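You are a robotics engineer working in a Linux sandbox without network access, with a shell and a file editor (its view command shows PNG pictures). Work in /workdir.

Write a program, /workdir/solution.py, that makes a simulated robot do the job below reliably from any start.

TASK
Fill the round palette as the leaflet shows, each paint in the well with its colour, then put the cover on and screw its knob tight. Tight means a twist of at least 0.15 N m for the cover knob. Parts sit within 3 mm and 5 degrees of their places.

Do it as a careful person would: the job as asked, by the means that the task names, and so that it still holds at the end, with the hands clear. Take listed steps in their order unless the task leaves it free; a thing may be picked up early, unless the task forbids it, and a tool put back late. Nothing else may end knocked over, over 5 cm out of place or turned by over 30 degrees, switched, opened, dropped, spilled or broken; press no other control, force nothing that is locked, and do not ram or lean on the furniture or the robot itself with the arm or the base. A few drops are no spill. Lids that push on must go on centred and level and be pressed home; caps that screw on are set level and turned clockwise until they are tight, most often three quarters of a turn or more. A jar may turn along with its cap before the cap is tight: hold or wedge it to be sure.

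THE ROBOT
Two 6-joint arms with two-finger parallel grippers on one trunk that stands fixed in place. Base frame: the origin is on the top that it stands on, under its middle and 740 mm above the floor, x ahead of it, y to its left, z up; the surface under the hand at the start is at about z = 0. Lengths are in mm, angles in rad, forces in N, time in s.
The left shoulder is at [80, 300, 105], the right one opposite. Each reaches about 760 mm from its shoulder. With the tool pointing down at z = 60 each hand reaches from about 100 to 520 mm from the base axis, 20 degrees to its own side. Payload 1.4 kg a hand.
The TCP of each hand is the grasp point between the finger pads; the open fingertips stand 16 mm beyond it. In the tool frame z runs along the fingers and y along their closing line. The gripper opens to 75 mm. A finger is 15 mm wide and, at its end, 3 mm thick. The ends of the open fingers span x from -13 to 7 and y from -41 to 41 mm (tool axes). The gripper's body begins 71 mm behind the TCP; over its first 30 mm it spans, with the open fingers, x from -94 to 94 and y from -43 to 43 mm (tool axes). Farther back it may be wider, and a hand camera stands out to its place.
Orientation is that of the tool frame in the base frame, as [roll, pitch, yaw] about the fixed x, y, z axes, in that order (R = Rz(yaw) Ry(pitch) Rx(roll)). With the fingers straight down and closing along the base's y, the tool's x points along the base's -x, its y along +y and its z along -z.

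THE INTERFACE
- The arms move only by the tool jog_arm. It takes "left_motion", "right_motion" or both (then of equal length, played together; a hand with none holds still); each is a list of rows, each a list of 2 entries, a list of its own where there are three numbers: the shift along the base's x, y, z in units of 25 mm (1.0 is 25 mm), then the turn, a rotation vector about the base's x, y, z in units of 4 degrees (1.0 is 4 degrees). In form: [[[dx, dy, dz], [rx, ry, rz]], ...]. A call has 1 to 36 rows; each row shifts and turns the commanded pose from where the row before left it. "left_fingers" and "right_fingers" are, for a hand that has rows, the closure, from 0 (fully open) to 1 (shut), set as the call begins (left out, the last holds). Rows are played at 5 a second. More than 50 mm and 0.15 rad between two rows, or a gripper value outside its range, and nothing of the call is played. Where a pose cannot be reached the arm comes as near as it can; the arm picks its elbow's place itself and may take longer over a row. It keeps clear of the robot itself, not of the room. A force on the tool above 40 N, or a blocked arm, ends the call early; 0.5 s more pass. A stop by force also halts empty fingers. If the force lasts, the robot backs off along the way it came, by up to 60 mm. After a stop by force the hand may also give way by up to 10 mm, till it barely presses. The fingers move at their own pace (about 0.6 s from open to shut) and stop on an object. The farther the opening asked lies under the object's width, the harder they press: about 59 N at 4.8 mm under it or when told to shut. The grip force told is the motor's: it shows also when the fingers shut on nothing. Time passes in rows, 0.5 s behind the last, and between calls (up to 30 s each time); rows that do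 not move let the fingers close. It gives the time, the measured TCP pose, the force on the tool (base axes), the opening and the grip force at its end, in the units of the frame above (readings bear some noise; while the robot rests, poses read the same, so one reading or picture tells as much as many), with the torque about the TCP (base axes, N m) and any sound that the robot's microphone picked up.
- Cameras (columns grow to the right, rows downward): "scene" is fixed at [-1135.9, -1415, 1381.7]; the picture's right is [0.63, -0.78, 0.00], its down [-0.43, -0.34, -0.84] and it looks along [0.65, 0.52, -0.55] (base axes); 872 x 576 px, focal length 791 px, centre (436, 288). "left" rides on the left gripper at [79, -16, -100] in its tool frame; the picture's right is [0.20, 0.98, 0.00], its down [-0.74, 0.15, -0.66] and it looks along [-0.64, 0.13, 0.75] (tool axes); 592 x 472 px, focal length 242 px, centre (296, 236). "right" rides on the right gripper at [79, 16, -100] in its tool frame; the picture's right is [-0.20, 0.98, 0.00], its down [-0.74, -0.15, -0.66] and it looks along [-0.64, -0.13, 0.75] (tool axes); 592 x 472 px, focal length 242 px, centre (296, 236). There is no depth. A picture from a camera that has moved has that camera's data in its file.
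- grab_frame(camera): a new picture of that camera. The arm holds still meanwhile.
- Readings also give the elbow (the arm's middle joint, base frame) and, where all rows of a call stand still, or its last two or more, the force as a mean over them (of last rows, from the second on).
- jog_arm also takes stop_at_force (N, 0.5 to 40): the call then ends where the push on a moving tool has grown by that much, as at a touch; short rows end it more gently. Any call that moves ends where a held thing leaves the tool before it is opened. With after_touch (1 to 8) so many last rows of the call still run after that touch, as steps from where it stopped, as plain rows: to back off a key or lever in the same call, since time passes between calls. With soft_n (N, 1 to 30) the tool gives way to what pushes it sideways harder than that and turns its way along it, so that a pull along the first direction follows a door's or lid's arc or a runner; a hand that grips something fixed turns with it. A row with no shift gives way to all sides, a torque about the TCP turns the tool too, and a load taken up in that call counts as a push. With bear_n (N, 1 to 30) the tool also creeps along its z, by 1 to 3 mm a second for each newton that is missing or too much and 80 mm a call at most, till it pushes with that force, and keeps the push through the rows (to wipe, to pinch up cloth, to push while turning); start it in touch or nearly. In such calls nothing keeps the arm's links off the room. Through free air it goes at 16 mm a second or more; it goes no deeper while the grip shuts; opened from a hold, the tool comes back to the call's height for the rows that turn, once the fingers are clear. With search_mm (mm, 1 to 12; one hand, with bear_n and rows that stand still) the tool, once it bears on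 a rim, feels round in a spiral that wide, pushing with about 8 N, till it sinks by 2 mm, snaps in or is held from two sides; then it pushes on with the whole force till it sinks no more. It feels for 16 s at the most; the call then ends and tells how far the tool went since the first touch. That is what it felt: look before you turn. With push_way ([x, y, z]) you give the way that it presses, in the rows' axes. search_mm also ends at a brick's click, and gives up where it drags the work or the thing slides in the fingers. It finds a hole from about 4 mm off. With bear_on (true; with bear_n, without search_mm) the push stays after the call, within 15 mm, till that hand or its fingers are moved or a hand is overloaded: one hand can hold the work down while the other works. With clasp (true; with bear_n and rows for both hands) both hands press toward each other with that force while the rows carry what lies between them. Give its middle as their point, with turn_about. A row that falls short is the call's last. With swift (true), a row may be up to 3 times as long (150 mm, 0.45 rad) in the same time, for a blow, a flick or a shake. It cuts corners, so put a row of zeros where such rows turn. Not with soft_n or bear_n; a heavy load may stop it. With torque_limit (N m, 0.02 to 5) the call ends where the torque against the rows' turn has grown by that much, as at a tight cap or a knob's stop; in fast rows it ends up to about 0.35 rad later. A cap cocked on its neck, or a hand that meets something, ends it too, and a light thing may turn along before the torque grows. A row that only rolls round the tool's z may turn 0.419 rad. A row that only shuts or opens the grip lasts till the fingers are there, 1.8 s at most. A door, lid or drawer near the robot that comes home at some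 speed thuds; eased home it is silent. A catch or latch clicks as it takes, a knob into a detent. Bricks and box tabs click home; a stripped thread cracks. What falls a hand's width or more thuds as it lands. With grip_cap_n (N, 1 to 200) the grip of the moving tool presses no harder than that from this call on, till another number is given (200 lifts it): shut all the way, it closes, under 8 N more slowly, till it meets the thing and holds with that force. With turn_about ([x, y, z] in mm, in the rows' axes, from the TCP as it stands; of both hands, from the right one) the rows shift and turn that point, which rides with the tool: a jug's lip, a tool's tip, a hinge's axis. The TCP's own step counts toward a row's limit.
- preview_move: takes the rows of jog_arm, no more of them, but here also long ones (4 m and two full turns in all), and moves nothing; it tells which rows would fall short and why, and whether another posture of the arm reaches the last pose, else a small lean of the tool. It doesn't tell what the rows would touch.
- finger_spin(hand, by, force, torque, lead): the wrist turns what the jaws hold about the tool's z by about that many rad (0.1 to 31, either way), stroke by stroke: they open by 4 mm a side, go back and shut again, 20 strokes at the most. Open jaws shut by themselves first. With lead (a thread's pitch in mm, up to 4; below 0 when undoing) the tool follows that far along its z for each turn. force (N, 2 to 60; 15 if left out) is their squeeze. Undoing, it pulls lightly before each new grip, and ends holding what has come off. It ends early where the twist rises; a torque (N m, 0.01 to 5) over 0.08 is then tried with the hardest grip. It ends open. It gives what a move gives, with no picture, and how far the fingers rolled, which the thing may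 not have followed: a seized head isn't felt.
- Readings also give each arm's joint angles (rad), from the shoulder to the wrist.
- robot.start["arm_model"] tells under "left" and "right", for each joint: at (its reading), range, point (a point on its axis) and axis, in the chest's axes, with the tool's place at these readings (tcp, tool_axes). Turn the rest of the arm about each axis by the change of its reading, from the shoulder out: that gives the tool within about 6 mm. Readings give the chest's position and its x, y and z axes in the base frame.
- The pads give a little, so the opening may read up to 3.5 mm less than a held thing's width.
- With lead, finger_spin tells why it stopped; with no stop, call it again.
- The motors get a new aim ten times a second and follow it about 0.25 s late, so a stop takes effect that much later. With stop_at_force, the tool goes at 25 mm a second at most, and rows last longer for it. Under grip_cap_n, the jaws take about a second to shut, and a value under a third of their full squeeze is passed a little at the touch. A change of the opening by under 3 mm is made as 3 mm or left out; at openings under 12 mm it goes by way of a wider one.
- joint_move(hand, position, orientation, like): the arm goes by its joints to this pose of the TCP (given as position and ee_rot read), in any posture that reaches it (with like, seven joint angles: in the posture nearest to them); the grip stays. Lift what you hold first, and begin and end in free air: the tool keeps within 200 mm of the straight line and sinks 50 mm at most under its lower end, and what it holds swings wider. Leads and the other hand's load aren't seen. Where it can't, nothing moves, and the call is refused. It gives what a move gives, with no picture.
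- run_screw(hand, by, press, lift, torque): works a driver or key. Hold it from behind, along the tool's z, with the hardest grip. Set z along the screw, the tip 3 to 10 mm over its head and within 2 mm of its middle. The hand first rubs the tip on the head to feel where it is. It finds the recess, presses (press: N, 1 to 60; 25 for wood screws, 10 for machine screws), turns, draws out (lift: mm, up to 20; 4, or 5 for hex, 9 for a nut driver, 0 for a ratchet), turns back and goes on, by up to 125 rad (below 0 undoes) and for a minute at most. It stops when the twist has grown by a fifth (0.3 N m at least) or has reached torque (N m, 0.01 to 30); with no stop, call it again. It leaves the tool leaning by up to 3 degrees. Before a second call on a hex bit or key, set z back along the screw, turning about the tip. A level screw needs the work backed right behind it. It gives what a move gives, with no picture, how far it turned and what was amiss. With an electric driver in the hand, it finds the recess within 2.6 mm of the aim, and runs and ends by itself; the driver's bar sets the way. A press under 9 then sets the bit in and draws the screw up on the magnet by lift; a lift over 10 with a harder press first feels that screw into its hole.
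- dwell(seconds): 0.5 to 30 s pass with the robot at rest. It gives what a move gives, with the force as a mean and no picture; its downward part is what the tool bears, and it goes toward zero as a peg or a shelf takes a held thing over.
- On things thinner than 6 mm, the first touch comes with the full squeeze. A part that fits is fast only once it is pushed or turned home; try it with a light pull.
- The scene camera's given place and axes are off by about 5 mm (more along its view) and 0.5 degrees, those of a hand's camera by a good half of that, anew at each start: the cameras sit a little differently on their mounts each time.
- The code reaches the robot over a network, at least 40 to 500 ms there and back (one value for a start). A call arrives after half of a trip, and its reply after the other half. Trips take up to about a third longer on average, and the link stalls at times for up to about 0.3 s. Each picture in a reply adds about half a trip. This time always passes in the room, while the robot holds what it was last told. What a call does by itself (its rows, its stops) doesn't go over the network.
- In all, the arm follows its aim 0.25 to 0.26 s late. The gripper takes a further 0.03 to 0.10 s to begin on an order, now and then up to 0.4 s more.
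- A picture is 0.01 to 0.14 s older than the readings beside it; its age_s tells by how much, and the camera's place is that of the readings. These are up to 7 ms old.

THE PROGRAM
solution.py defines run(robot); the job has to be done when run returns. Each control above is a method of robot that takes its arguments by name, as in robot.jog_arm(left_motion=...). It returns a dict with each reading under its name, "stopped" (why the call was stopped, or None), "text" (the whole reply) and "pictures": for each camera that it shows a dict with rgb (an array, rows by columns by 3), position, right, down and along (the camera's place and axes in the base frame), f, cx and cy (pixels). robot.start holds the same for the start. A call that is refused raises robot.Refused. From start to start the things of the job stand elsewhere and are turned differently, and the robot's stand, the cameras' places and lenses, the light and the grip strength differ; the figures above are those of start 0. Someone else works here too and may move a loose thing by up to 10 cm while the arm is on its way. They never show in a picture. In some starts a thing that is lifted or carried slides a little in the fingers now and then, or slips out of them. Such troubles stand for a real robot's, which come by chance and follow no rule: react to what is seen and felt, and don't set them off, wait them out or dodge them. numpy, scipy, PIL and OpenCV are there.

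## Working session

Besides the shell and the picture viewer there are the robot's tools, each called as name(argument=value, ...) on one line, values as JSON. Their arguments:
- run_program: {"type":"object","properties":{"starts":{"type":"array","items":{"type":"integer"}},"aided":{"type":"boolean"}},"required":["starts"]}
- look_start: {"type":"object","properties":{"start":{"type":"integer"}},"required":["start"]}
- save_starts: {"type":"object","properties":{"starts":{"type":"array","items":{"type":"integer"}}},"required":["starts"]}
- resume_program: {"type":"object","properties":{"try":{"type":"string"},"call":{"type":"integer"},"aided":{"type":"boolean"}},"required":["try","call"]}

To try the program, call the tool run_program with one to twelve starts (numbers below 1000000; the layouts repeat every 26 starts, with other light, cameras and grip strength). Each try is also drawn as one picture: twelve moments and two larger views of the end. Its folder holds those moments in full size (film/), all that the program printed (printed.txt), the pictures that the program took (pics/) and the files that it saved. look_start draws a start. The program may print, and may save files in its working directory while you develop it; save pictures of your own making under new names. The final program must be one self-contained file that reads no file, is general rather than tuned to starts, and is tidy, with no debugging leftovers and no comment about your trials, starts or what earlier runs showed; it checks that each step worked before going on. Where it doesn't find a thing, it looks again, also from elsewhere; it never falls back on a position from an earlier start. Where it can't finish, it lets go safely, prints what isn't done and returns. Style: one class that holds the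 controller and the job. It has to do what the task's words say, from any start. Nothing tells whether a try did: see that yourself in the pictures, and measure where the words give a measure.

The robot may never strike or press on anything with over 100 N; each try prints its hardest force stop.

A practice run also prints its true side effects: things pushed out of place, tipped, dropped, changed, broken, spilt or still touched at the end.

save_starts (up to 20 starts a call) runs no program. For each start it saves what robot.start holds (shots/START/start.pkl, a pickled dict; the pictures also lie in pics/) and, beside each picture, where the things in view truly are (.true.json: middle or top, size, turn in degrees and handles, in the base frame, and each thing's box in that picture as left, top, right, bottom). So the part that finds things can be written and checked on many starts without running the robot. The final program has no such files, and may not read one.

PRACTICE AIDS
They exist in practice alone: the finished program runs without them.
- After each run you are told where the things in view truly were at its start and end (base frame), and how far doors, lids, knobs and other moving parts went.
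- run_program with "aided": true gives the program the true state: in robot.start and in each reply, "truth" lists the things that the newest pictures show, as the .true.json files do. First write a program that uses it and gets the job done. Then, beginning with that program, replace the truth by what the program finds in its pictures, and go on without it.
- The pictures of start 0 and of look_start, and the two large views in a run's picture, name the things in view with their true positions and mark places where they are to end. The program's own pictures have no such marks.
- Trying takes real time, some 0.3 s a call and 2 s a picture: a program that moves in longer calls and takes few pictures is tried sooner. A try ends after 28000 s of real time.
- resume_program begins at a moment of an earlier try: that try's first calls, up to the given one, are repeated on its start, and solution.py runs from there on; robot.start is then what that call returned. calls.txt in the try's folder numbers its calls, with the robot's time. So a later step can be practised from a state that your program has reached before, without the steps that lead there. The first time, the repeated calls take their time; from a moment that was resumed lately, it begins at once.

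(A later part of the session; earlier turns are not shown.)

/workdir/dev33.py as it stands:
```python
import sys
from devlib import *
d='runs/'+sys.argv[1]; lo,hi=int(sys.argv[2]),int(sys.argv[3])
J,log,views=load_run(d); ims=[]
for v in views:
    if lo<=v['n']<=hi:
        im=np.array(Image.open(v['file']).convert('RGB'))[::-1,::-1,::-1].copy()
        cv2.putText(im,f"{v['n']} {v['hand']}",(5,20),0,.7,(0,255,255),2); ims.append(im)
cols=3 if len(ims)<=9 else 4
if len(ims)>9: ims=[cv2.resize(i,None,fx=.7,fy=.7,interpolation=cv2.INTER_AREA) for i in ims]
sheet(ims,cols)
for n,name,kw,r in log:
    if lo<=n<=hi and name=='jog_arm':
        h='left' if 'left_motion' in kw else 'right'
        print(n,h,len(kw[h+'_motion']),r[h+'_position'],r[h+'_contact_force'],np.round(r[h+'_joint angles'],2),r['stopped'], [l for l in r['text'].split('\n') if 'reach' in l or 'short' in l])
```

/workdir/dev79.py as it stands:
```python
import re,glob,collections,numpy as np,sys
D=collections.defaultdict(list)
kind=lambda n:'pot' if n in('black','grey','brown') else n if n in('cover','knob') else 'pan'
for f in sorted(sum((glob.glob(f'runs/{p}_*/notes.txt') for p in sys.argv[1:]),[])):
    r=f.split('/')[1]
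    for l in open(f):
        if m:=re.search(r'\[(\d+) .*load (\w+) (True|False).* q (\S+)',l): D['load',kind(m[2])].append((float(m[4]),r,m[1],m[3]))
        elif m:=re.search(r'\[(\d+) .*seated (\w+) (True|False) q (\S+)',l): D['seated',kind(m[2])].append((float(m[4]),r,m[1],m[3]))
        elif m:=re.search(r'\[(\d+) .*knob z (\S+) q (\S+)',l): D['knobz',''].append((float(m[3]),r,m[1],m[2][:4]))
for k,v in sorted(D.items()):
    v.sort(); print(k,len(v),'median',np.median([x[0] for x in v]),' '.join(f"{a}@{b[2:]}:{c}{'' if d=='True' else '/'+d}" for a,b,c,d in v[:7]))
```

run_program(starts=[82,83,84,85,87,88,89,90,91,92,93,94], aided=true)

```text
start 82: the program ran to its end; ended at 921 s after 456 calls; force stops 0; side effects: none; picture: runs/043_start82/film.png
truly, at the start (base frame, mm): round palette middle [396.0, -194.0, 35.0], turned -86.0 degrees; red paint pan middle [399.0, -16.0, 10.0], turned 4.0 degrees; green paint pan middle [473.0, -15.0, 10.0], turned 12.0 degrees; yellow paint pan middle [208.0, 82.0, 10.0], turned -16.0 degrees; purple paint pan middle [385.0, 77.0, 10.0], turned 6.0 degrees; orange paint pan middle [513.0, 83.0, 10.0], turned -37.0 degrees; teal paint pan middle [308.0, 106.0, 10.0], turned -20.0 degrees; pink paint pan middle [333.0, 204.0, 10.0], turned 13.0 degrees; grey paint pot middle [200.0, -250.0, 10.0], turned -65.0 degrees; black paint pot middle [144.0, -399.0, 10.0], turned -69.0 degrees; brown paint pot middle [215.0, -507.0, 10.0], turned -58.0 degrees; palette cover middle [407.0, -466.0, 18.0], turned -88.0 degrees; cover knob middle [444.0, 202.0, 9.0], turned -89.0 degrees; palette leaflet middle [641.0, -209.0, 133.0], turned -91.0 degrees; saucer middle [57.0, -535.0, 14.0], turned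 -90.0 degrees
truly, at the end (base frame, mm): round palette middle [396.0, -194.0, 35.0], turned -86.0 degrees; blue paint pan middle [340.0, -146.0, 22.0], turned 139.0 degrees; red paint pan middle [400.0, -268.0, 22.0], turned -86.0 degrees; green paint pan middle [444.0, -138.0, 22.0], turned 49.0 degrees; yellow paint pan middle [469.0, -190.0, 22.0], turned 4.0 degrees; purple paint pan middle [322.0, -199.0, 22.0], turned -176.0 degrees; orange paint pan middle [451.0, -243.0, 22.0], turned -41.0 degrees; teal paint pan middle [390.0, -121.0, 22.0], turned 94.0 degrees; pink paint pan middle [347.0, -249.0, 22.0], turned -131.0 degrees; grey paint pot middle [412.0, -218.0, 22.0], turned -106.0 degrees; black paint pot middle [408.0, -169.0, 22.0], turned -34.0 degrees; brown paint pot middle [367.0, -196.0, 22.0], turned -6.0 degrees; palette cover middle [395.0, -194.0, 39.0], turned -38.0 degrees; cover knob middle [396.0, -194.0, 66.0], turned 163.0 degrees; saucer middle [57.0, -535.0, 14.0], turned -90.0 degrees; palette leaflet middle [641.0, -209.0, 133.0], turned -91.0 degrees
Trouble with the orange pan: stopped in row 10 (left hand): the held thing left the tool; the commanded pose is now the measured one.
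The palette is filled, its cover is on and the knob is tight.

start 83: the program ran to its end; ended at 1143 s after 603 calls; force stops 0; side effects: none; picture: runs/043_start83/film.png
truly, at the start (base frame, mm): round palette middle [260.0, -113.0, 35.0], turned -87.0 degrees; blue paint pan middle [90.0, -15.0, 10.0], turned -18.0 degrees; red paint pan middle [164.0, 63.0, 10.0], turned -9.0 degrees; green paint pan middle [375.0, 77.0, 10.0], turned 25.0 degrees; yellow paint pan middle [233.0, 65.0, 10.0], turned 0.0 degrees; purple paint pan middle [232.0, 170.0, 10.0], turned -2.0 degrees; orange paint pan middle [340.0, 173.0, 10.0], turned -13.0 degrees; teal paint pan middle [173.0, 159.0, 10.0], turned 3.0 degrees; pink paint pan middle [188.0, 271.0, 10.0], turned -33.0 degrees; black paint pot middle [163.0, -313.0, 10.0], turned -99.0 degrees; palette cover middle [360.0, -401.0, 18.0], turned -72.0 degrees; cover knob middle [406.0, 295.0, 9.0], turned -72.0 degrees; palette leaflet middle [526.0, 9.0, 133.0], turned -89.0 degrees
truly, at the end (base frame, mm): round palette middle [260.0, -113.0, 35.0], turned -87.0 degrees; blue paint pan middle [205.0, -64.0, 22.0], turned 138.0 degrees; red paint pan middle [264.0, -186.0, 22.0], turned -87.0 degrees; green paint pan middle [310.0, -58.0, 22.0], turned 48.0 degrees; yellow paint pan middle [334.0, -110.0, 22.0], turned 3.0 degrees; purple paint pan middle [186.0, -117.0, 22.0], turned -177.0 degrees; orange paint pan middle [315.0, -163.0, 22.0], turned -42.0 degrees; teal paint pan middle [256.0, -39.0, 22.0], turned 93.0 degrees; pink paint pan middle [211.0, -168.0, 22.0], turned -132.0 degrees; grey paint pot middle [275.0, -137.0, 22.0], turned 171.0 degrees; black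 paint pot middle [273.0, -88.0, 22.0], turned 8.0 degrees; brown paint pot middle [231.0, -115.0, 22.0], turned -80.0 degrees; palette cover middle [260.0, -114.0, 39.0], turned -13.0 degrees; cover knob middle [260.0, -113.0, 66.0], turned 168.0 degrees; saucer middle [-43.0, -435.0, 14.0], turned -90.0 degrees; unfinished study middle [-18.0, -580.0, 33.0], turned -90.0 degrees
The palette is filled, its cover is on and the knob is tight.

start 84: the program ran to its end; ended at 888 s after 435 calls; force stops 0; side effects: none; picture: runs/043_start84/film.png
truly, at the start (base frame, mm): round palette middle [365.0, -207.0, 35.0], turned -90.0 degrees; blue paint pan middle [169.0, -78.0, 10.0], turned -17.0 degrees; red paint pan middle [302.0, -26.0, 10.0], turned 2.0 degrees; green paint pan middle [411.0, -36.0, 10.0], turned 49.0 degrees; yellow paint pan middle [214.0, 98.0, 10.0], turned 42.0 degrees; purple paint pan middle [343.0, 75.0, 10.0], turned -2.0 degrees; orange paint pan middle [506.0, 79.0, 10.0], turned 7.0 degrees; teal paint pan middle [266.0, 205.0, 10.0], turned -11.0 degrees; pink paint pan middle [415.0, 146.0, 10.0], turned 2.0 degrees; grey paint pot middle [226.0, -364.0, 10.0], turned -64.0 degrees; black paint pot middle [168.0, -408.0, 10.0], turned -85.0 degrees; brown paint pot middle [216.0, -465.0, 10.0], turned -55.0 degrees; palette cover middle [393.0, -468.0, 18.0], turned -89.0 degrees; cover knob middle [355.0, 213.0, 9.0], turned -62.0 degrees; palette leaflet middle [638.0, -200.0, 133.0], turned -90.0 degrees; saucer middle [57.0, -535.0, 14.0], turned -90.0 degrees
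truly, at the end (base frame, mm): round palette middle [365.0, -207.0, 35.0], turned -90.0 degrees; blue paint pan middle [313.0, -155.0, 22.0], turned 135.0 degrees; red paint pan middle [364.0, -280.0, 22.0], turned -90.0 degrees; green paint pan middle [418.0, -155.0, 22.0], turned 45.0 degrees; yellow paint pan middle [439.0, -207.0, 22.0], turned 0.0 degrees; purple paint pan middle [291.0, -206.0, 22.0], turned 180.0 degrees; orange paint pan middle [417.0, -259.0, 22.0], turned -45.0 degrees; teal paint pan middle [365.0, -133.0, 22.0], turned 90.0 degrees; pink paint pan middle [312.0, -258.0, 22.0], turned -135.0 degrees; grey paint pot middle [379.0, -231.0, 22.0], turned -110.0 degrees; black paint pot middle [380.0, -183.0, 22.0], turned 34.0 degrees; brown paint pot middle [337.0, -207.0, 22.0], turned -8.0 degrees; palette cover middle [365.0, -207.0, 39.0], turned -42.0 degrees; cover knob middle [365.0, -207.0, 66.0], turned -168.0 degrees; saucer middle [57.0, -535.0, 14.0], turned -90.0 degrees; palette leaflet middle [638.0, -200.0, 133.0], turned -90.0 degrees
The palette is filled, its cover is on and the knob is tight.

start 85: the program ran to its end; ended at 969 s after 462 calls; force stops 0; side effects: none; picture: runs/043_start85/film.png
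truly, at the start (base frame, mm): round palette middle [401.0, -211.0, 35.0], turned -91.0 degrees; blue paint pan middle [224.0, -87.0, 10.0], turned -30.0 degrees; red paint pan middle [386.0, -40.0, 10.0], turned -2.0 degrees; green paint pan middle [503.0, -18.0, 10.0], turned 23.0 degrees; purple paint pan middle [309.0, 43.0, 10.0], turned 4.0 degrees; orange paint pan middle [482.0, 87.0, 10.0], turned -13.0 degrees; pink paint pan middle [401.0, 161.0, 10.0], turned -20.0 degrees; grey paint pot middle [234.0, -310.0, 10.0], turned -77.0 degrees; black paint pot middle [162.0, -325.0, 10.0], turned -79.0 degrees; brown paint pot middle [228.0, -381.0, 10.0], turned -101.0 degrees; palette cover middle [412.0, -496.0, 18.0], turned -94.0 degrees; cover knob middle [568.0, 64.0, 9.0], turned -61.0 degrees; palette leaflet middle [648.0, -254.0, 133.0], turned -90.0 degrees; saucer middle [57.0, -535.0, 14.0], turned -90.0 degrees
truly, at the end (base frame, mm): round palette middle [401.0, -211.0, 35.0], turned -91.0 degrees; blue paint pan middle [350.0, -157.0, 22.0], turned 134.0 degrees; red paint pan middle [400.0, -285.0, 22.0], turned -91.0 degrees; green paint pan middle [455.0, -160.0, 22.0], turned 45.0 degrees; yellow paint pan middle [475.0, -213.0, 22.0], turned -1.0 degrees; purple paint pan middle [328.0, -209.0, 22.0], turned 179.0 degrees; orange paint pan middle [452.0, -265.0, 22.0], turned -46.0 degrees; teal paint pan middle [402.0, -137.0, 22.0], turned 89.0 degrees; pink paint pan middle [348.0, -262.0, 22.0], turned -136.0 degrees; grey paint pot middle [415.0, -235.0, 22.0], turned -122.0 degrees; black paint pot middle [416.0, -187.0, 22.0], turned 28.0 degrees; brown paint pot middle [373.0, -210.0, 22.0], turned -80.0 degrees; palette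 cover middle [401.0, -210.0, 39.0], turned -50.0 degrees; cover knob middle [401.0, -211.0, 66.0], turned -144.0 degrees; saucer middle [57.0, -535.0, 14.0], turned -90.0 degrees; palette leaflet middle [648.0, -254.0, 133.0], turned -90.0 degrees
Trouble with the black pot: it does not show between the fingers.
Trouble with the green pan: stopped in row 3 (right hand): the held thing left the tool; the commanded pose is now the measured one.
Trouble with the green pan: something is in the hand's way.
The palette is filled, its cover is on and the knob is tight.

start 87: the program ran to its end; ended at 880 s after 431 calls; force stops 0; side effects: none; picture: runs/043_start87/film.png
truly, at the start (base frame, mm): round palette middle [369.0, -203.0, 35.0], turned -95.0 degrees; blue paint pan middle [174.0, -76.0, 10.0], turned 12.0 degrees; red paint pan middle [397.0, -14.0, 10.0], turned 0.0 degrees; green paint pan middle [473.0, -15.0, 10.0], turned 12.0 degrees; yellow paint pan middle [309.0, 28.0, 10.0], turned 21.0 degrees; purple paint pan middle [385.0, 77.0, 10.0], turned 6.0 degrees; orange paint pan middle [457.0, 90.0, 10.0], turned -18.0 degrees; teal paint pan middle [197.0, 38.0, 10.0], turned -25.0 degrees; pink paint pan middle [344.0, 176.0, 10.0], turned -31.0 degrees; grey paint pot middle [149.0, -234.0, 10.0], turned -109.0 degrees; black paint pot middle [231.0, -398.0, 10.0], turned -52.0 degrees; brown paint pot middle [243.0, -515.0, 10.0], turned -121.0 degrees; palette cover middle [418.0, -467.0, 18.0], turned -93.0 degrees; cover knob middle [487.0, 188.0, 9.0], turned -65.0 degrees; palette leaflet middle [650.0, -170.0, 133.0], turned -90.0 degrees; saucer middle [57.0, -535.0, 14.0], turned -90.0 degrees
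truly, at the end (base frame, mm): round palette middle [368.0, -203.0, 35.0], turned -95.0 degrees; blue paint pan middle [321.0, -146.0, 22.0], turned 130.0 degrees; red paint pan middle [361.0, -276.0, 22.0], turned -95.0 degrees; green paint pan middle [426.0, -155.0, 22.0], turned 40.0 degrees; yellow paint pan middle [443.0, -211.0, 22.0], turned -5.0 degrees; purple paint pan middle [295.0, -196.0, 22.0], turned 175.0 degrees; orange paint pan middle [416.0, -260.0, 22.0], turned -50.0 degrees; teal paint pan middle [375.0, -129.0, 22.0], turned 85.0 degrees; pink paint pan middle [312.0, -250.0, 22.0], turned -140.0 degrees; grey paint pot middle [381.0, -229.0, 22.0], turned -175.0 degrees; black paint pot middle [384.0, -180.0, 22.0], turned 37.0 degrees; brown paint pot middle [340.0, -200.0, 22.0], turned -79.0 degrees; palette cover middle [368.0, -203.0, 39.0], turned -54.0 degrees; cover knob middle [368.0, -203.0, 66.0], turned -170.0 degrees; saucer middle [57.0, -535.0, 14.0], turned -90.0 degrees; unfinished study middle [82.0, -680.0, 33.0], turned -90.0 degrees
The palette is filled, its cover is on and the knob is tight.

start 88: the program ran to its end; ended at 1044 s after 449 calls; force stops 0; side effects: none; picture: runs/043_start88/film.png
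truly, at the start (base frame, mm): round palette middle [341.0, -213.0, 35.0], turned -93.0 degrees; blue paint pan middle [237.0, -24.0, 10.0], turned -33.0 degrees; red paint pan middle [321.0, -28.0, 10.0], turned 10.0 degrees; green paint pan middle [408.0, -42.0, 10.0], turned 0.0 degrees; yellow paint pan middle [277.0, 74.0, 10.0], turned 3.0 degrees; purple paint pan middle [402.0, 72.0, 10.0], turned 15.0 degrees; orange paint pan middle [464.0, -34.0, 10.0], turned 0.0 degrees; teal paint pan middle [292.0, 171.0, 10.0], turned -13.0 degrees; pink paint pan middle [401.0, 187.0, 10.0], turned 6.0 degrees; grey paint pot middle [195.0, -374.0, 10.0], turned -103.0 degrees; black paint pot middle [242.0, -396.0, 10.0], turned -97.0 degrees; brown paint pot middle [146.0, -460.0, 10.0], turned -92.0 degrees; palette cover middle [413.0, -486.0, 18.0], turned -89.0 degrees; cover knob middle [468.0, 140.0, 9.0], turned -69.0 degrees; palette leaflet middle [647.0, -170.0, 133.0], turned -90.0 degrees; saucer middle [57.0, -535.0, 14.0], turned -90.0 degrees
truly, at the end (base frame, mm): round palette middle [341.0, -212.0, 35.0], turned -93.0 degrees; blue paint pan middle [292.0, -158.0, 22.0], turned 132.0 degrees; red paint pan middle [337.0, -286.0, 22.0], turned -93.0 degrees; green paint pan middle [397.0, -164.0, 22.0], turned 42.0 degrees; yellow paint pan middle [416.0, -218.0, 22.0], turned -3.0 degrees; purple paint pan middle [268.0, -208.0, 22.0], turned 177.0 degrees; orange paint pan middle [390.0, -268.0, 22.0], turned -48.0 degrees; teal paint pan middle [346.0, -139.0, 22.0], turned 87.0 degrees; pink paint pan middle [286.0, -261.0, 22.0], turned -138.0 degrees; grey paint pot middle [354.0, -237.0, 22.0], turned -106.0 degrees; black paint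 pot middle [357.0, -189.0, 22.0], turned -10.0 degrees; brown paint pot middle [313.0, -211.0, 22.0], turned -37.0 degrees; palette cover middle [341.0, -213.0, 39.0], turned -47.0 degrees; cover knob middle [341.0, -212.0, 66.0], turned 167.0 degrees; saucer middle [57.0, -535.0, 14.0], turned -90.0 degrees; unfinished study middle [82.0, -680.0, 33.0], turned -90.0 degrees
The palette is filled, its cover is on and the knob is tight.

start 89: the program ran to its end; ended at 1051 s after 494 calls; force stops 0; side effects: none; picture: runs/043_start89/film.png
truly, at the start (base frame, mm): round palette middle [337.0, -202.0, 35.0], turned -100.0 degrees; blue paint pan middle [323.0, -14.0, 10.0], turned 0.0 degrees; red paint pan middle [380.0, -15.0, 10.0], turned 4.0 degrees; green paint pan middle [493.0, -16.0, 10.0], turned 9.0 degrees; purple paint pan middle [372.0, 76.0, 10.0], turned 6.0 degrees; orange paint pan middle [458.0, 90.0, 10.0], turned 5.0 degrees; teal paint pan middle [209.0, 153.0, 10.0], turned -24.0 degrees; pink paint pan middle [345.0, 192.0, 10.0], turned 5.0 degrees; grey paint pot middle [226.0, -378.0, 10.0], turned -92.0 degrees; black paint pot middle [226.0, -430.0, 10.0], turned -117.0 degrees; brown paint pot middle [167.0, -434.0, 10.0], turned -107.0 degrees; palette cover middle [415.0, -507.0, 18.0], turned -90.0 degrees; cover knob middle [467.0, 221.0, 9.0], turned -121.0 degrees; unfinished study middle [82.0, -680.0, 33.0], turned -90.0 degrees; saucer middle [57.0, -535.0, 14.0], turned -90.0 degrees; lesson board middle [141.0, -960.0, 27.0], turned -90.0 degrees
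truly, at the end (base frame, mm): round palette middle [337.0, -202.0, 35.0], turned -100.0 degrees; blue paint pan middle [295.0, -141.0, 22.0], turned 125.0 degrees; red paint pan middle [325.0, -274.0, 22.0], turned -100.0 degrees; green paint pan middle [397.0, -159.0, 22.0], turned 35.0 degrees; yellow paint pan middle [411.0, -215.0, 22.0], turned -10.0 degrees; purple paint pan middle [265.0, -189.0, 22.0], turned 170.0 degrees; orange paint pan middle [380.0, -262.0, 22.0], turned -55.0 degrees; teal paint pan middle [350.0, -129.0, 22.0], turned 80.0 degrees; pink paint pan middle [277.0, -245.0, 22.0], turned -145.0 degrees; grey paint pot middle [348.0, -229.0, 22.0], turned -132.0 degrees; black paint pot middle [356.0, -180.0, 22.0], turned -22.0 degrees; brown paint pot middle [309.0, -197.0, 22.0], turned -55.0 degrees; palette cover middle [337.0, -201.0, 39.0], turned -44.0 degrees; cover knob middle [337.0, -202.0, 66.0], turned 125.0 degrees; saucer middle [57.0, -535.0, 14.0], turned -90.0 degrees; palette leaflet middle [638.0, -200.0, 133.0], turned -90.0 degrees
The palette is filled, its cover is on and the knob is tight.

start 90: the program ran to its end; ended at 904 s after 451 calls; force stops 0; side effects: none; picture: runs/043_start90/film.png
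truly, at the start (base frame, mm): round palette middle [389.0, -221.0, 35.0], turned -89.0 degrees; blue paint pan middle [192.0, -89.0, 10.0], turned -31.0 degrees; red paint pan middle [360.0, -47.0, 10.0], turned -17.0 degrees; green paint pan middle [468.0, -39.0, 10.0], turned 12.0 degrees; yellow paint pan middle [225.0, 44.0, 10.0], turned 28.0 degrees; purple paint pan middle [384.0, 75.0, 10.0], turned 18.0 degrees; orange paint pan middle [505.0, 69.0, 10.0], turned 19.0 degrees; teal paint pan middle [299.0, 175.0, 10.0], turned -5.0 degrees; pink paint pan middle [396.0, 180.0, 10.0], turned 17.0 degrees; grey paint pot middle [236.0, -378.0, 10.0], turned -124.0 degrees; black paint pot middle [176.0, -363.0, 10.0], turned -71.0 degrees; brown paint pot middle [163.0, -459.0, 10.0], turned -105.0 degrees; palette cover middle [412.0, -465.0, 18.0], turned -90.0 degrees; cover knob middle [570.0, 102.0, 9.0], turned -78.0 degrees; palette leaflet middle [638.0, -200.0, 133.0], turned -90.0 degrees; saucer middle [57.0, -535.0, 14.0], turned -90.0 degrees
truly, at the end (base frame, mm): round palette middle [389.0, -221.0, 35.0], turned -89.0 degrees; blue paint pan middle [335.0, -170.0, 22.0], turned 136.0 degrees; red paint pan middle [390.0, -295.0, 22.0], turned -89.0 degrees; green paint pan middle [440.0, -168.0, 22.0], turned 46.0 degrees; yellow paint pan middle [463.0, -220.0, 22.0], turned 1.0 degrees; purple paint pan middle [315.0, -222.0, 22.0], turned -179.0 degrees; orange paint pan middle [441.0, -272.0, 22.0], turned -44.0 degrees; teal paint pan middle [387.0, -147.0, 22.0], turned 91.0 degrees; pink paint pan middle [338.0, -274.0, 22.0], turned -134.0 degrees; grey paint pot middle [403.0, -245.0, 22.0], turned -154.0 degrees; black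 paint pot middle [402.0, -197.0, 22.0], turned 8.0 degrees; brown paint pot middle [361.0, -222.0, 22.0], turned -43.0 degrees; palette cover middle [388.0, -221.0, 39.0], turned -47.0 degrees; cover knob middle [389.0, -221.0, 66.0], turned -165.0 degrees; saucer middle [57.0, -535.0, 14.0], turned -90.0 degrees; palette leaflet middle [638.0, -200.0, 133.0], turned -90.0 degrees
The palette is filled, its cover is on and the knob is tight.

start 91: the program ran to its end; ended at 982 s after 469 calls; force stops 0; side effects: none; picture: runs/043_start91/film.png
truly, at the start (base frame, mm): round palette middle [341.0, -200.0, 35.0], turned -95.0 degrees; blue paint pan middle [284.0, -17.0, 10.0], turned -16.0 degrees; red paint pan middle [408.0, -21.0, 10.0], turned 4.0 degrees; green paint pan middle [474.0, -21.0, 10.0], turned 13.0 degrees; yellow paint pan middle [200.0, 60.0, 10.0], turned 21.0 degrees; purple paint pan middle [363.0, 72.0, 10.0], turned 4.0 degrees; orange paint pan middle [546.0, 79.0, 10.0], turned -27.0 degrees; teal paint pan middle [294.0, 147.0, 10.0], turned 8.0 degrees; pink paint pan middle [387.0, 198.0, 10.0], turned -5.0 degrees; grey paint pot middle [125.0, -238.0, 10.0], turned -71.0 degrees; black paint pot middle [264.0, -405.0, 10.0], turned -101.0 degrees; brown paint pot middle [172.0, -415.0, 10.0], turned -100.0 degrees; palette cover middle [414.0, -454.0, 18.0], turned -90.0 degrees; cover knob middle [426.0, 64.0, 9.0], turned -58.0 degrees; palette leaflet middle [646.0, -233.0, 133.0], turned -91.0 degrees; saucer middle [57.0, -535.0, 14.0], turned -90.0 degrees
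truly, at the end (base frame, mm): round palette middle [341.0, -200.0, 35.0], turned -95.0 degrees; blue paint pan middle [294.0, -143.0, 22.0], turned 130.0 degrees; red paint pan middle [335.0, -273.0, 22.0], turned -95.0 degrees; green paint pan middle [397.0, -153.0, 22.0], turned 39.0 degrees; yellow paint pan middle [414.0, -206.0, 22.0], turned -5.0 degrees; purple paint pan middle [267.0, -192.0, 22.0], turned 175.0 degrees; orange paint pan middle [388.0, -257.0, 22.0], turned -50.0 degrees; teal paint pan middle [348.0, -126.0, 22.0], turned 85.0 degrees; pink paint pan middle [284.0, -247.0, 22.0], turned -141.0 degrees; grey paint pot middle [353.0, -225.0, 22.0], turned -151.0 degrees; black paint pot middle [357.0, -177.0, 22.0], turned -17.0 degrees; brown paint pot middle [313.0, -198.0, 22.0], turned -27.0 degrees; palette cover middle [341.0, -200.0, 39.0], turned -56.0 degrees; cover knob middle [341.0, -200.0, 66.0], turned -148.0 degrees; saucer middle [57.0, -535.0, 14.0], turned -90.0 degrees; palette leaflet middle [646.0, -233.0, 133.0], turned -91.0 degrees
The palette is filled, its cover is on and the knob is tight.

start 92: the program ran to its end; ended at 1023 s after 496 calls; force stops 0; side effects: none; picture: runs/043_start92/film.png
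truly, at the start (base frame, mm): round palette middle [359.0, -185.0, 35.0], turned -91.0 degrees; blue paint pan middle [191.0, -109.0, 10.0], turned 12.0 degrees; red paint pan middle [385.0, -15.0, 10.0], turned 1.0 degrees; green paint pan middle [495.0, -18.0, 10.0], turned -5.0 degrees; yellow paint pan middle [320.0, 31.0, 10.0], turned 7.0 degrees; purple paint pan middle [383.0, 77.0, 10.0], turned 2.0 degrees; orange paint pan middle [512.0, 92.0, 10.0], turned -24.0 degrees; teal paint pan middle [264.0, 166.0, 10.0], turned -45.0 degrees; pink paint pan middle [412.0, 196.0, 10.0], turned -3.0 degrees; grey paint pot middle [184.0, -371.0, 10.0], turned -107.0 degrees; black paint pot middle [216.0, -423.0, 10.0], turned -97.0 degrees; brown paint pot middle [227.0, -528.0, 10.0], turned -64.0 degrees; palette cover middle [404.0, -485.0, 18.0], turned -86.0 degrees; cover knob middle [566.0, 181.0, 9.0], turned -60.0 degrees; palette leaflet middle [646.0, -208.0, 133.0], turned -89.0 degrees; saucer middle [57.0, -535.0, 14.0], turned -90.0 degrees
truly, at the end (base frame, mm): round palette middle [359.0, -185.0, 35.0], turned -91.0 degrees; blue paint pan middle [308.0, -132.0, 22.0], turned 134.0 degrees; red paint pan middle [358.0, -259.0, 22.0], turned -90.0 degrees; green paint pan middle [412.0, -134.0, 22.0], turned 44.0 degrees; yellow paint pan middle [433.0, -187.0, 22.0], turned -1.0 degrees; purple paint pan middle [286.0, -184.0, 22.0], turned 179.0 degrees; orange paint pan middle [410.0, -238.0, 22.0], turned -46.0 degrees; teal paint pan middle [360.0, -111.0, 22.0], turned 89.0 degrees; pink paint pan middle [307.0, -236.0, 22.0], turned -136.0 degrees; grey paint pot middle [373.0, -209.0, 22.0], turned -107.0 degrees; black paint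 pot middle [373.0, -161.0, 22.0], turned 7.0 degrees; brown paint pot middle [331.0, -185.0, 22.0], turned -3.0 degrees; palette cover middle [359.0, -184.0, 39.0], turned -44.0 degrees; cover knob middle [359.0, -185.0, 66.0], turned 74.0 degrees; saucer middle [57.0, -535.0, 14.0], turned -90.0 degrees; palette leaflet middle [646.0, -208.0, 133.0], turned -89.0 degrees
The palette is filled, its cover is on and the knob is tight.

start 93: the program ran to its end; ended at 1028 s after 460 calls; force stops 0; side effects: none; picture: runs/043_start93/film.png
truly, at the start (base frame, mm): round palette middle [364.0, -205.0, 35.0], turned -97.0 degrees; blue paint pan middle [313.0, -23.0, 10.0], turned -10.0 degrees; red paint pan middle [385.0, -15.0, 10.0], turned 1.0 degrees; green paint pan middle [460.0, -25.0, 10.0], turned 8.0 degrees; yellow paint pan middle [243.0, 18.0, 10.0], turned 15.0 degrees; purple paint pan middle [385.0, 77.0, 10.0], turned 6.0 degrees; orange paint pan middle [473.0, 80.0, 10.0], turned -4.0 degrees; teal paint pan middle [279.0, 119.0, 10.0], turned -18.0 degrees; pink paint pan middle [408.0, 182.0, 10.0], turned -1.0 degrees; grey paint pot middle [137.0, -238.0, 10.0], turned -122.0 degrees; brown paint pot middle [154.0, -356.0, 10.0], turned -116.0 degrees; palette cover middle [479.0, -460.0, 18.0], turned -92.0 degrees; cover knob middle [509.0, 177.0, 9.0], turned -118.0 degrees; palette leaflet middle [627.0, -110.0, 133.0], turned -89.0 degrees; saucer middle [57.0, -535.0, 14.0], turned -90.0 degrees
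truly, at the end (base frame, mm): round palette middle [364.0, -205.0, 35.0], turned -97.0 degrees; blue paint pan middle [319.0, -147.0, 22.0], turned 128.0 degrees; red paint pan middle [355.0, -278.0, 22.0], turned -97.0 degrees; green paint pan middle [422.0, -159.0, 22.0], turned 38.0 degrees; yellow paint pan middle [437.0, -215.0, 22.0], turned -7.0 degrees; purple paint pan middle [291.0, -195.0, 22.0], turned 173.0 degrees; orange paint pan middle [410.0, -263.0, 22.0], turned -52.0 degrees; teal paint pan middle [373.0, -132.0, 22.0], turned 83.0 degrees; pink paint pan middle [306.0, -250.0, 22.0], turned -142.0 degrees; grey paint pot middle [376.0, -231.0, 22.0], turned -159.0 degrees; black paint pot middle [381.0, -182.0, 22.0], turned 18.0 degrees; brown paint pot middle [335.0, -201.0, 22.0], turned -46.0 degrees; palette cover middle [363.0, -204.0, 39.0], turned -115.0 degrees; cover knob middle [364.0, -205.0, 66.0], turned 60.0 degrees; saucer middle [57.0, -535.0, 14.0], turned -90.0 degrees; unfinished study middle [82.0, -680.0, 33.0], turned -90.0 degrees
The palette is filled, its cover is on and the knob is tight.

start 94: the program ran to its end; ended at 905 s after 467 calls; force stops 0; side effects: none; picture: runs/043_start94/film.png
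truly, at the start (base frame, mm): round palette middle [350.0, -210.0, 35.0], turned -83.0 degrees; blue paint pan middle [258.0, -29.0, 10.0], turned -3.0 degrees; red paint pan middle [318.0, -25.0, 10.0], turned 6.0 degrees; green paint pan middle [430.0, -27.0, 10.0], turned 11.0 degrees; yellow paint pan middle [273.0, 75.0, 10.0], turned 50.0 degrees; purple paint pan middle [355.0, 75.0, 10.0], turned 5.0 degrees; orange paint pan middle [476.0, 91.0, 10.0], turned -3.0 degrees; teal paint pan middle [269.0, 187.0, 10.0], turned 14.0 degrees; pink paint pan middle [382.0, 216.0, 10.0], turned -5.0 degrees; grey paint pot middle [229.0, -376.0, 10.0], turned -126.0 degrees; black paint pot middle [154.0, -331.0, 10.0], turned -60.0 degrees; brown paint pot middle [188.0, -442.0, 10.0], turned -91.0 degrees; palette cover middle [453.0, -500.0, 18.0], turned -94.0 degrees; cover knob middle [539.0, 161.0, 9.0], turned -92.0 degrees; unfinished study middle [82.0, -680.0, 33.0], turned -90.0 degrees; saucer middle [57.0, -535.0, 14.0], turned -90.0 degrees
truly, at the end (base frame, mm): round palette middle [350.0, -209.0, 35.0], turned -83.0 degrees; blue paint pan middle [291.0, -164.0, 22.0], turned 142.0 degrees; red paint pan middle [358.0, -282.0, 22.0], turned -83.0 degrees; green paint pan middle [396.0, -151.0, 22.0], turned 52.0 degrees; yellow paint pan middle [423.0, -201.0, 22.0], turned 7.0 degrees; purple paint pan middle [277.0, -219.0, 22.0], turned -173.0 degrees; orange paint pan middle [408.0, -256.0, 22.0], turned -38.0 degrees; teal paint pan middle [340.0, -136.0, 22.0], turned 97.0 degrees; pink paint pan middle [304.0, -267.0, 22.0], turned -128.0 degrees; grey paint pot middle [366.0, -231.0, 22.0], turned -149.0 degrees; black paint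 pot middle [361.0, -183.0, 22.0], turned 72.0 degrees; brown paint pot middle [322.0, -213.0, 22.0], turned -37.0 degrees; palette cover middle [350.0, -209.0, 39.0], turned -93.0 degrees; cover knob middle [350.0, -209.0, 66.0], turned 69.0 degrees; saucer middle [57.0, -535.0, 14.0], turned -90.0 degrees; unfinished study middle [82.0, -680.0, 33.0], turned -90.0 degrees
The palette is filled, its cover is on and the knob is tight.
```

```bash
cd /workdir; for r in runs/043_*; do echo == $r; grep -E '!!' $r/notes.txt | grep -v 'gauge knob' | cut -c1-170; done; python3 dev79.py 043
```

```text
== runs/043_start82
[30 t=52] !! gauge black rot [-0.01 -0.01 -0.  ] pos [ 0.82  0.22 -1.2 ] ([410.0, -171.0, 31.0], -35.0, 1)
[137 t=246] !! load orange True rot [-0.01 -3.62 -0.08] pos [-4.43  0.04 12.38] q 0.96 w 37.2 SLID ([514.0, 82.0, 31.0], -38.0, 6)
[138 t=250] !! play left stopped in row 10 (left hand): the held thing left the tool; the commanded pose is now the measured one [311.7, 106.0, 92.0] 0.0
[138 t=250] !! recover orange ([345.0, 111.0, 10.0], -33.0, 0)
[143 t=256] !! seated orange False q 0.97 ([345.0, 111.0, 10.0], -33.0, 0)
[143 t=256] !! recovered [345.84 110.85   0.  ] yaw -33.4 lean 0.0 ([345.0, 111.0, 10.0], -33.0, 0)
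[444 t=898] !! takes twist True friction 0.05 read 0.39
== runs/043_start83
[336 t=577] !! play left the left arm fell short [89.1, -21.3, 33.0] 54.8
[337 t=578] !! play left the left arm fell short [89.2, -21.2, 33.0] 54.8
[338 t=579] !! play left the left arm fell short [89.1, -21.2, 33.0] 54.8
[340 t=581] !! play left the left arm fell short [83.5, -18.4, 35.6] 74.8
[464 t=776] !! gauge purple rot [-0.03  0.3  -0.09] pos [-0.15 -0.05  0.48] ([189.0, -118.0, 31.0], -178.0, 1)
[591 t=1116] !! takes twist True friction 0.065 read 0.37
== runs/043_start84
[423 t=865] !! takes twist True friction 0.07 read 0.44
== runs/043_start85
[30 t=53] !! load black False rot [0. 0. 0.] pos [0. 0. 0.] q 0.81 w 25.4  ([415.0, -189.0, 31.0], 28.0, 1)
[30 t=53] !! recover black ([415.0, -189.0, 31.0], 28.0, 1)
[33 t=58] !! recovered [ 160.34 -328.18    0.  ] yaw -5.0 lean 0.0 ([414.0, -189.0, 88.0], 28.0, 0)
[201 t=380] !! play right stopped in row 3 (right hand): the held thing left the tool; the commanded pose is now the measured one [505.3, -18.2, 65.4] 0.0
[201 t=380] !! recover green ([496.0, -23.0, 10.0], 21.0, 0)
[206 t=387] !! seated green False q 0.00 ([496.0, -23.0, 10.0], 21.0, 0)
[206 t=387] !! recovered [495.71 -24.14   0.  ] yaw 20.9 lean 0.0 ([496.0, -23.0, 10.0], 21.0, 0)
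[210 t=400] !! recover green ([496.0, -23.0, 10.0], 21.0, 0)
[215 t=407] !! seated green False q 0.00 ([496.0, -23.0, 10.0], 21.0, 0)
[215 t=407] !! recovered [495.64 -23.55   0.  ] yaw 20.6 lean 0.0 ([496.0, -23.0, 10.0], 21.0, 0)
[218 t=416] !! seated green False q 0.97 ([433.0, -27.0, 10.0], 21.0, 0)
[234 t=448] !! gauge green rot [-0.02  0.   -0.04] pos [ 1.17  0.27 -1.58] ([458.0, -163.0, 31.0], 44.0, 1)
[375 t=714] !! load knob True rot [ 0.58 -0.63  0.  ] pos [-0.6  -0.15  3.03] q 0.88 w 30.0 SLID ([399.0, -207.0, 93.0], -122.0, 2)
[450 t=944] !! takes twist True friction 0.065 read 0.41
== runs/043_start87
[419 t=856] !! takes twist True friction 0.06 read 0.37
== runs/043_start88
[183 t=382] !! gauge green rot [ 0.02 -0.06  0.16] pos [ 0.72  0.17 -1.1 ] ([400.0, -166.0, 31.0], 41.0, 1)
[188 t=394] !! gauge green rot [-0.08  0.09  0.2 ] pos [ 0.14  0.03 -0.2 ] ([400.0, -166.0, 31.0], 41.0, 1)
[193 t=406] !! gauge green rot [-0.08  0.04 -0.15] pos [ 0.07  0.09 -0.03] ([401.0, -163.0, 31.0], 41.0, 1)
[198 t=417] !! gauge green rot [-0.09  0.2   0.  ] pos [0.02 0.12 0.12] ([402.0, -162.0, 31.0], 41.0, 2)
[302 t=645] !! gauge purple rot [-0.03 -0.15 -0.2 ] pos [ 1.07  0.34 -1.55] ([269.0, -205.0, 31.0], 177.0, 1)
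[437 t=1018] !! takes twist True friction 0.06 read 0.38
== runs/043_start89
[47 t=88] !! gauge grey rot [ 0.09 -0.05 -0.  ] pos [ 0.19  0.   -0.29] ([350.0, -228.0, 31.0], -132.0, 1)
[104 t=201] !! gauge pink rot [ 0.04 -0.13  0.01] pos [-0.05 -0.03 -0.04] ([279.0, -243.0, 31.0], -145.0, 2)
[324 t=629] !! load purple True rot [1.67 0.12 1.15] pos [ 0.67 -1.13  2.55] q 0.88 w 37.6 SLID ([371.0, 74.0, 42.0], 6.0, 0)
[346 t=674] !! gauge purple rot [ 0.06 -0.01  0.04] pos [ 0.68  0.14 -0.98] ([265.0, -191.0, 30.0], 170.0, 2)
[368 t=716] !! gauge cover rot [-0.01 -0.02 -0.  ] pos [-1.7  -0.33  2.2 ] ([340.0, -202.0, 74.0], -44.0, 2)
[482 t=1026] !! takes twist True friction 0.05 read 0.51
== runs/043_start90
[309 t=558] !! gauge cover rot [-0.04 -0.02 -0.02] pos [-1.65 -0.32  2.09] ([391.0, -221.0, 74.0], -48.0, 2)
[314 t=568] !! gauge cover rot [0.03 0.11 0.12] pos [ 0.09  0.02 -0.11] ([386.0, -221.0, 73.0], -48.0, 2)
[432 t=872] !! takes twist False friction 0.055 read 0.34
[439 t=886] !! takes twist True friction 0.055 read 0.48
== runs/043_start91
[30 t=54] !! gauge black rot [ 0.02 -0.05  0.  ] pos [ 0.51  0.17 -0.93] ([356.0, -179.0, 31.0], -17.0, 1)
[68 t=123] !! gauge grey rot [0.05 0.02 0.01] pos [ 0.44  0.06 -0.57] ([355.0, -224.0, 31.0], -151.0, 1)
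[164 t=306] !! load orange True rot [4.16 1.11 0.62] pos [ 1.09  1.31 -0.82] q 1.00 w 39.5 SLID ([543.0, 80.0, 42.0], -27.0, 3)
[457 t=957] !! takes twist True friction 0.06 read 0.39
== runs/043_start92
[118 t=227] !! gauge red rot [-0.04 -0.04 -0.04] pos [ 0.48  0.09 -0.65] ([360.0, -258.0, 30.0], -91.0, 1)
[293 t=552] !! gauge blue rot [ 0.1   0.37 -0.04] pos [ 0.41  0.04 -0.28] ([307.0, -134.0, 30.0], 134.0, 0)
[335 t=635] !! gauge purple rot [-0.04 -0.01  0.1 ] pos [ 0.51  0.06 -0.72] ([288.0, -183.0, 31.0], 179.0, 1)
[475 t=986] !! takes twist False friction 0.065 read 0.34
[484 t=1004] !! takes twist True friction 0.065 read 0.45
== runs/043_start93
[448 t=1002] !! takes twist True friction 0.06 read 0.41
== runs/043_start94
[320 t=557] !! gauge purple rot [ 0.06 -0.12  0.05] pos [ 1.51  0.33 -2.18] ([277.0, -215.0, 31.0], -173.0, 0)
[455 t=882] !! takes twist True friction 0.060000000000000005 read 0.45
('knobz', '') 134 median 0.74 0.65@3_start87:390/61.4 0.65@3_start88:425/58.8 0.66@3_start84:393/60.8 0.66@3_start84:411/58.7 0.67@3_start91:445/58.6 0.68@3_start88:407/61.1 0.68@3_start90:407/60.5
('load', 'cover') 42 median 0.81 0.64@3_start89:371 0.65@3_start85:337 0.65@3_start90:312 0.66@3_start90:314 0.7@3_start94:340 0.71@3_start84:313 0.71@3_start85:339
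('load', 'knob') 88 median 0.92 0.71@3_start88:366 0.71@3_start90:338 0.71@3_start92:380 0.72@3_start90:365 0.73@3_start94:380 0.73@3_start94:388 0.75@3_start85:383
('load', 'pan') 437 median 0.96 0.56@3_start84:282 0.6@3_start82:241 0.6@3_start91:287 0.6@3_start91:307 0.63@3_start84:205 0.63@3_start84:280 0.64@3_start93:302
('load', 'pot') 130 median 0.855 0.59@3_start84:30 0.59@3_start85:37 0.61@3_start85:28 0.66@3_start94:54 0.68@3_start85:33 0.68@3_start85:35 0.7@3_start82:30
('seated', 'cover') 12 median 0.8 0.73@3_start85:344 0.74@3_start94:347 0.75@3_start88:327 0.75@3_start90:322 0.78@3_start91:352 0.8@3_start84:320 0.8@3_start89:376
('seated', 'pan') 100 median 1.0 0.0@3_start85:206/False 0.0@3_start85:215/False 0.93@3_start85:324 0.94@3_start82:321 0.96@3_start84:302 0.96@3_start85:131 0.96@3_start88:309
('seated', 'pot') 36 median 1.0 1.0@3_start82:37 1.0@3_start82:54 1.0@3_start82:71 1.0@3_start83:109 1.0@3_start83:40 1.0@3_start83:76 1.0@3_start84:34
```

```bash
cd /workdir && python3 dev33.py 043_start85 194 222; grep -E '^\[(19[4-9]|20[0-9]|21[0-9]|22[0-5]) ' runs/043_start85/notes.txt | cut -c1-180; cp tmp/a.png tmp/b.png; python3 dev33.py 043_start88 176 203;  grep -E '^\[(17[6-9]|18[0-9]|19[0-9]|20[0-5]) ' runs/043_start88/notes.txt | cut -c1-180
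```

```text
194 right 15 [502.7, -19.1, 22.9] [-3.1, -0.5, -0.9] [0.48 1.   0.   0.76 1.28 1.56 1.67] None []
196 right 14 [503.3, -18.0, 26.5] [-1.9, -0.8, -1.1] [0.48 0.99 0.   0.77 1.27 1.56 1.66] None []
198 right 14 [504.3, -18.3, 28.6] [2.7, 1.3, 1.1] [0.48 0.98 0.   0.77 1.27 1.56 1.66] None []
200 right 3 [503.9, -18.5, 28.3] [2.5, 1.8, 2.1] [0.48 0.98 0.   0.77 1.27 1.56 1.66] None []
201 right 3 [505.3, -18.2, 65.4] [-2.8, -1.0, 0.6] [0.48 1.   0.   0.59 1.41 1.56 1.66] stopped in row 3 (right hand): the held thing left the tool; the commanded pose is now the measured one []
203 right 3 [505.7, -18.5, 65.7] [0.6, -0.4, -1.5] [0.48 1.   0.   0.59 1.42 1.56 1.66] None []
204 right 5 [481.7, -31.1, 102.1] [7.0, 3.6, 2.0] [0.48 0.88 0.   0.65 1.48 1.56 1.63] None []
205 right 3 [481.4, -31.5, 101.2] [-1.9, -0.7, -1.7] [0.48 0.89 0.   0.65 1.48 1.56 1.63] None []
207 right 25 [488.8, -27.2, 63.7] [2.3, 0.9, 0.4] [ 0.65  1.05  0.    0.48  1.49  1.57 -1.25] None []
209 right 11 [492.0, -20.7, 48.5] [1.5, 0.9, 1.4] [ 0.66  1.07  0.    0.51  1.44  1.58 -1.25] None []
210 right 10 [489.3, -22.7, 32.6] [3.8, 3.4, 0.5] [ 0.66  1.08  0.    0.55  1.42  1.58 -1.25] None []
212 right 3 [489.6, -22.9, 32.6] [2.1, 3.0, 0.2] [ 0.66  1.08  0.    0.55  1.42  1.58 -1.25] None []
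213 right 8 [448.5, -53.4, 103.7] [-3.7, -3.2, -2.8] [ 0.66  0.81  0.    0.76  1.49  1.58 -1.2 ] None []
214 right 3 [448.8, -52.9, 103.6] [3.0, 2.5, 1.0] [ 0.66  0.81  0.    0.77  1.48  1.58 -1.2 ] None []
216 right 17 [260.0, -325.8, 122.7] [2.1, 0.3, -0.2] [-0.14 -0.11  0.    1.94  1.31  1.56  0.01] None []
217 left 15 [490.5, -10.7, 77.5] [-0.2, 0.9, 1.2] [ 0.6   0.8   0.    0.92  0.98  1.32 -0.6 ] None []
219 left 15 [261.8, 326.1, 124.5] [1.5, -0.9, 0.8] [-0.14 -0.16  0.    1.96  1.26  1.54 -0.06] None []
220 right 18 [439.6, -25.5, 68.4] [-5.5, -4.2, -2.1] [ 0.71  0.92  0.    0.72  1.48  1.55 -1.2 ] None []
222 right 11 [423.3, -25.9, 44.8] [1.7, 1.2, 0.5] [ 0.73  0.84  0.    0.94  1.35  1.55 -1.2 ] None []
[194 t=369] settle rot [-0.34  0.45 -0.21] pos [-0.58 -0.89 -1.17]
[196 t=373] settle rot [ 0.21 -0.15  0.08] pos [0.64 0.09 2.18]
[198 t=376] settle rot [ 0.17 -0.71 -0.03] pos [ 1.65 -0.17  4.74]
[201 t=380] !! play right stopped in row 3 (right hand): the held thing left the tool; the commanded pose is now the measured one [505.3, -18.2, 65.4] 0.0
[201 t=380] !! recover green ([496.0, -23.0, 10.0], 21.0, 0)
[206 t=387] !! seated green False q 0.00 ([496.0, -23.0, 10.0], 21.0, 0)
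[206 t=387] !! recovered [495.71 -24.14   0.  ] yaw 20.9 lean 0.0 ([496.0, -23.0, 10.0], 21.0, 0)
[206 t=387] plan green right [-1.57  0.   22.42] yaw 90.0 lean 6.0 at [495.71 -24.14   0.  ] yaw 20.9 lean 0.0 0.8s lw 60 room 14
[210 t=400] settle rot [-0.76  1.03 -0.09] pos [ -1.4   -1.2  -10.25]
[210 t=400] !! recover green ([496.0, -23.0, 10.0], 21.0, 0)
[215 t=407] !! seated green False q 0.00 ([496.0, -23.0, 10.0], 21.0, 0)
[215 t=407] !! recovered [495.64 -23.55   0.  ] yaw 20.6 lean 0.0 ([496.0, -23.0, 10.0], 21.0, 0)
[215 t=407] plan green left [ 0.   6.1 21.2] yaw -90.0 lean 24.0 at [495.64 -23.55   0.  ] yaw 20.6 lean 0.0 0.7s lw 60 room 15
[218 t=416] !! seated green False q 0.97 ([433.0, -27.0, 10.0], 21.0, 0)
[218 t=416] plan green right [ 0.   0.  25.5] yaw 90.0 lean 0.0 at [442.79 -26.74   0.  ] yaw 21.1 lean 0.0 0.0s lw 60 room 20
[222 t=428] settle rot [ 0.    0.2  -0.04] pos [-0.16 -0.09 -0.98]
[224 t=432] settle rot [-0.15  0.15 -0.02] pos [0.69 0.25 0.04]
176 right 3 [407.9, -34.9, 52.7] [-2.6, -2.6, -2.0] [ 0.72  0.78  0.    1.02  1.32  1.56 -0.87] None []
178 right 9 [394.8, -154.6, 73.7] [-0.1, 1.1, 2.0] [ 0.52  0.3   0.    1.68  1.13  1.56 -1.8 ] None []
180 right 12 [396.9, -159.3, 53.2] [0.9, 0.6, 0.1] [ 0.51  0.32  0.    1.74  1.06  1.56 -1.81] None []
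182 right 22 [400.0, -159.9, 47.4] [1.6, 1.3, 5.2] [ 0.51  0.32  0.    1.77  1.01  1.57 -1.8 ] None []
184 right 3 [399.3, -159.6, 57.6] [-0.6, -1.0, -1.6] [ 0.51  0.32  0.    1.73  1.07  1.58 -1.8 ] None []
185 right 10 [396.7, -158.9, 53.4] [-2.6, -1.0, -1.8] [ 0.51  0.32  0.    1.74  1.06  1.57 -1.8 ] None []
187 right 24 [399.6, -159.1, 46.9] [-0.8, -0.5, 4.5] [ 0.52  0.32  0.    1.77  1.01  1.58 -1.8 ] None []
189 right 3 [399.1, -158.6, 58.0] [0.5, 0.2, -1.5] [ 0.52  0.32  0.    1.73  1.07  1.58 -1.8 ] None []
190 right 10 [396.2, -155.8, 53.3] [-0.2, -0.6, -1.0] [ 0.52  0.32  0.    1.74  1.05  1.56 -1.8 ] None []
192 right 24 [400.4, -155.7, 47.0] [-1.2, 0.0, 3.2] [ 0.52  0.32  0.    1.77  1.    1.57 -1.8 ] None []
194 right 3 [400.5, -155.8, 56.8] [0.8, 0.7, -2.0] [ 0.52  0.31  0.    1.74  1.05  1.57 -1.8 ] None []
195 right 10 [396.3, -155.2, 53.3] [-1.9, -0.9, 0.0] [ 0.52  0.32  0.    1.75  1.05  1.56 -1.8 ] None []
197 right 24 [400.9, -154.0, 47.4] [1.1, 1.6, 4.5] [ 0.52  0.31  0.    1.78  0.99  1.57 -1.8 ] None []
199 right 3 [400.5, -154.4, 56.9] [0.3, 0.0, -1.8] [ 0.52  0.31  0.    1.74  1.04  1.57 -1.8 ] None []
200 right 10 [398.3, -155.5, 53.0] [0.1, -0.8, -1.5] [ 0.52  0.32  0.    1.74  1.05  1.56 -1.8 ] None []
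202 right 23 [396.1, -157.3, 39.1] [-2.9, -1.1, -1.1] [ 0.52  0.32  0.    1.8   0.98  1.56 -1.81] None []
203 right 3 [396.6, -157.4, 39.3] [-0.9, -1.2, 0.5] [ 0.51  0.32  0.    1.8   0.98  1.56 -1.81] None []
[177 t=369] load green True rot [ 0.06 -0.03 -0.17] pos [ 0.17 -0.41 -0.03] q 1.00 w 37.6  ([408.0, -42.0, 35.0], 0.0, 0)
[179 t=372] load green True rot [-0.02 -0.09  0.14] pos [-0.19 -0.01 -0.02] q 0.91 w 37.6  ([394.0, -161.0, 57.0], 42.0, 0)
[180 t=376] settle rot [ 0.28  0.49 -0.05] pos [-0.76 -1.1  -2.03]
[181 t=376] load green True rot [-0.01 -0.01 -0.11] pos [ 0.07  0.02 -0.01] q 0.94 w 37.6  ([396.0, -166.0, 36.0], 42.0, 0)
[182 t=382] shaken to 8.8 z 19.0 [1.6, 1.3, 5.2]
[183 t=382] load green True rot [ 0.02 -0.06  0.16] pos [-0.11  0.   -0.03] q 0.91 w 37.6  ([400.0, -166.0, 31.0], 41.0, 1)
[183 t=382] !! gauge green rot [ 0.02 -0.06  0.16] pos [ 0.72  0.17 -1.1 ] ([400.0, -166.0, 31.0], 41.0, 1)
[185 t=388] settle rot [-0.12  0.2  -0.25] pos [-0.31 -1.56 -0.24]
[186 t=388] load green True rot [-0.09  0.18 -0.3 ] pos [-0.06  0.12  0.04] q 0.98 w 37.6  ([396.0, -165.0, 37.0], 41.0, 0)
[187 t=394] shaken to 8.8 z 19.6 [-0.8, -0.5, 4.5]
[188 t=394] load green True rot [-0.08  0.09  0.2 ] pos [-0.03 -0.01  0.02] q 0.91 w 37.6  ([400.0, -166.0, 31.0], 41.0, 1)
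[188 t=394] !! gauge green rot [-0.08  0.09  0.2 ] pos [ 0.14  0.03 -0.2 ] ([400.0, -166.0, 31.0], 41.0, 1)
[190 t=399] settle rot [0.06 0.08 0.15] pos [-0.77  1.45 -0.09]
[191 t=399] load green True rot [-0.06 -0.01  0.11] pos [-0.12  0.02  0.01] q 0.88 w 37.6  ([396.0, -163.0, 36.0], 42.0, 0)
[192 t=406] shaken to 8.8 z 19.7 [-1.2, 0.0, 3.2]
[193 t=406] load green True rot [-0.08  0.04 -0.15] pos [0.04 0.08 0.02] q 0.98 w 37.6  ([401.0, -163.0, 31.0], 41.0, 1)
[193 t=406] !! gauge green rot [-0.08  0.04 -0.15] pos [ 0.07  0.09 -0.03] ([401.0, -163.0, 31.0], 41.0, 1)
[195 t=411] settle rot [-0.03 -0.07  0.07] pos [-0.76  1.58 -0.24]
[196 t=411] load green True rot [-0.07  0.12 -0.08] pos [ 0.12 -0.06  0.03] q 0.95 w 37.6  ([396.0, -163.0, 36.0], 42.0, 0)
[197 t=417] shaken to 8.8 z 20.4 [1.1, 1.6, 4.5]
[198 t=417] load green True rot [-0.09  0.2   0.  ] pos [0.08 0.13 0.04] q 0.98 w 37.6  ([402.0, -162.0, 31.0], 41.0, 2)
[198 t=417] !! gauge green rot [-0.09  0.2   0.  ] pos [0.02 0.12 0.12] ([402.0, -162.0, 31.0], 41.0, 2)
[200 t=422] settle rot [-0.03 -0.   -0.06] pos [ 1.39  0.93 -0.6 ]
[201 t=422] load green True rot [-0.07  0.01 -0.01] pos [ 0.08 -0.09  0.01] q 0.95 w 37.6  ([398.0, -162.0, 36.0], 41.0, 1)
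[202 t=429] shaken to 8.8 z 11.6 [-2.9, -1.1, -1.1]
[205 t=432] seated green True q 0.99 ([397.0, -164.0, 22.0], 42.0, 0)
[205 t=432] checkpoint teal
[205 t=432] plan teal left [ 0.   0.  25.5] yaw -90.0 lean 0.0 at [292.03 172.57   0.  ] yaw -13.2 lean 0.0 1.2s lw 56 room 20
```

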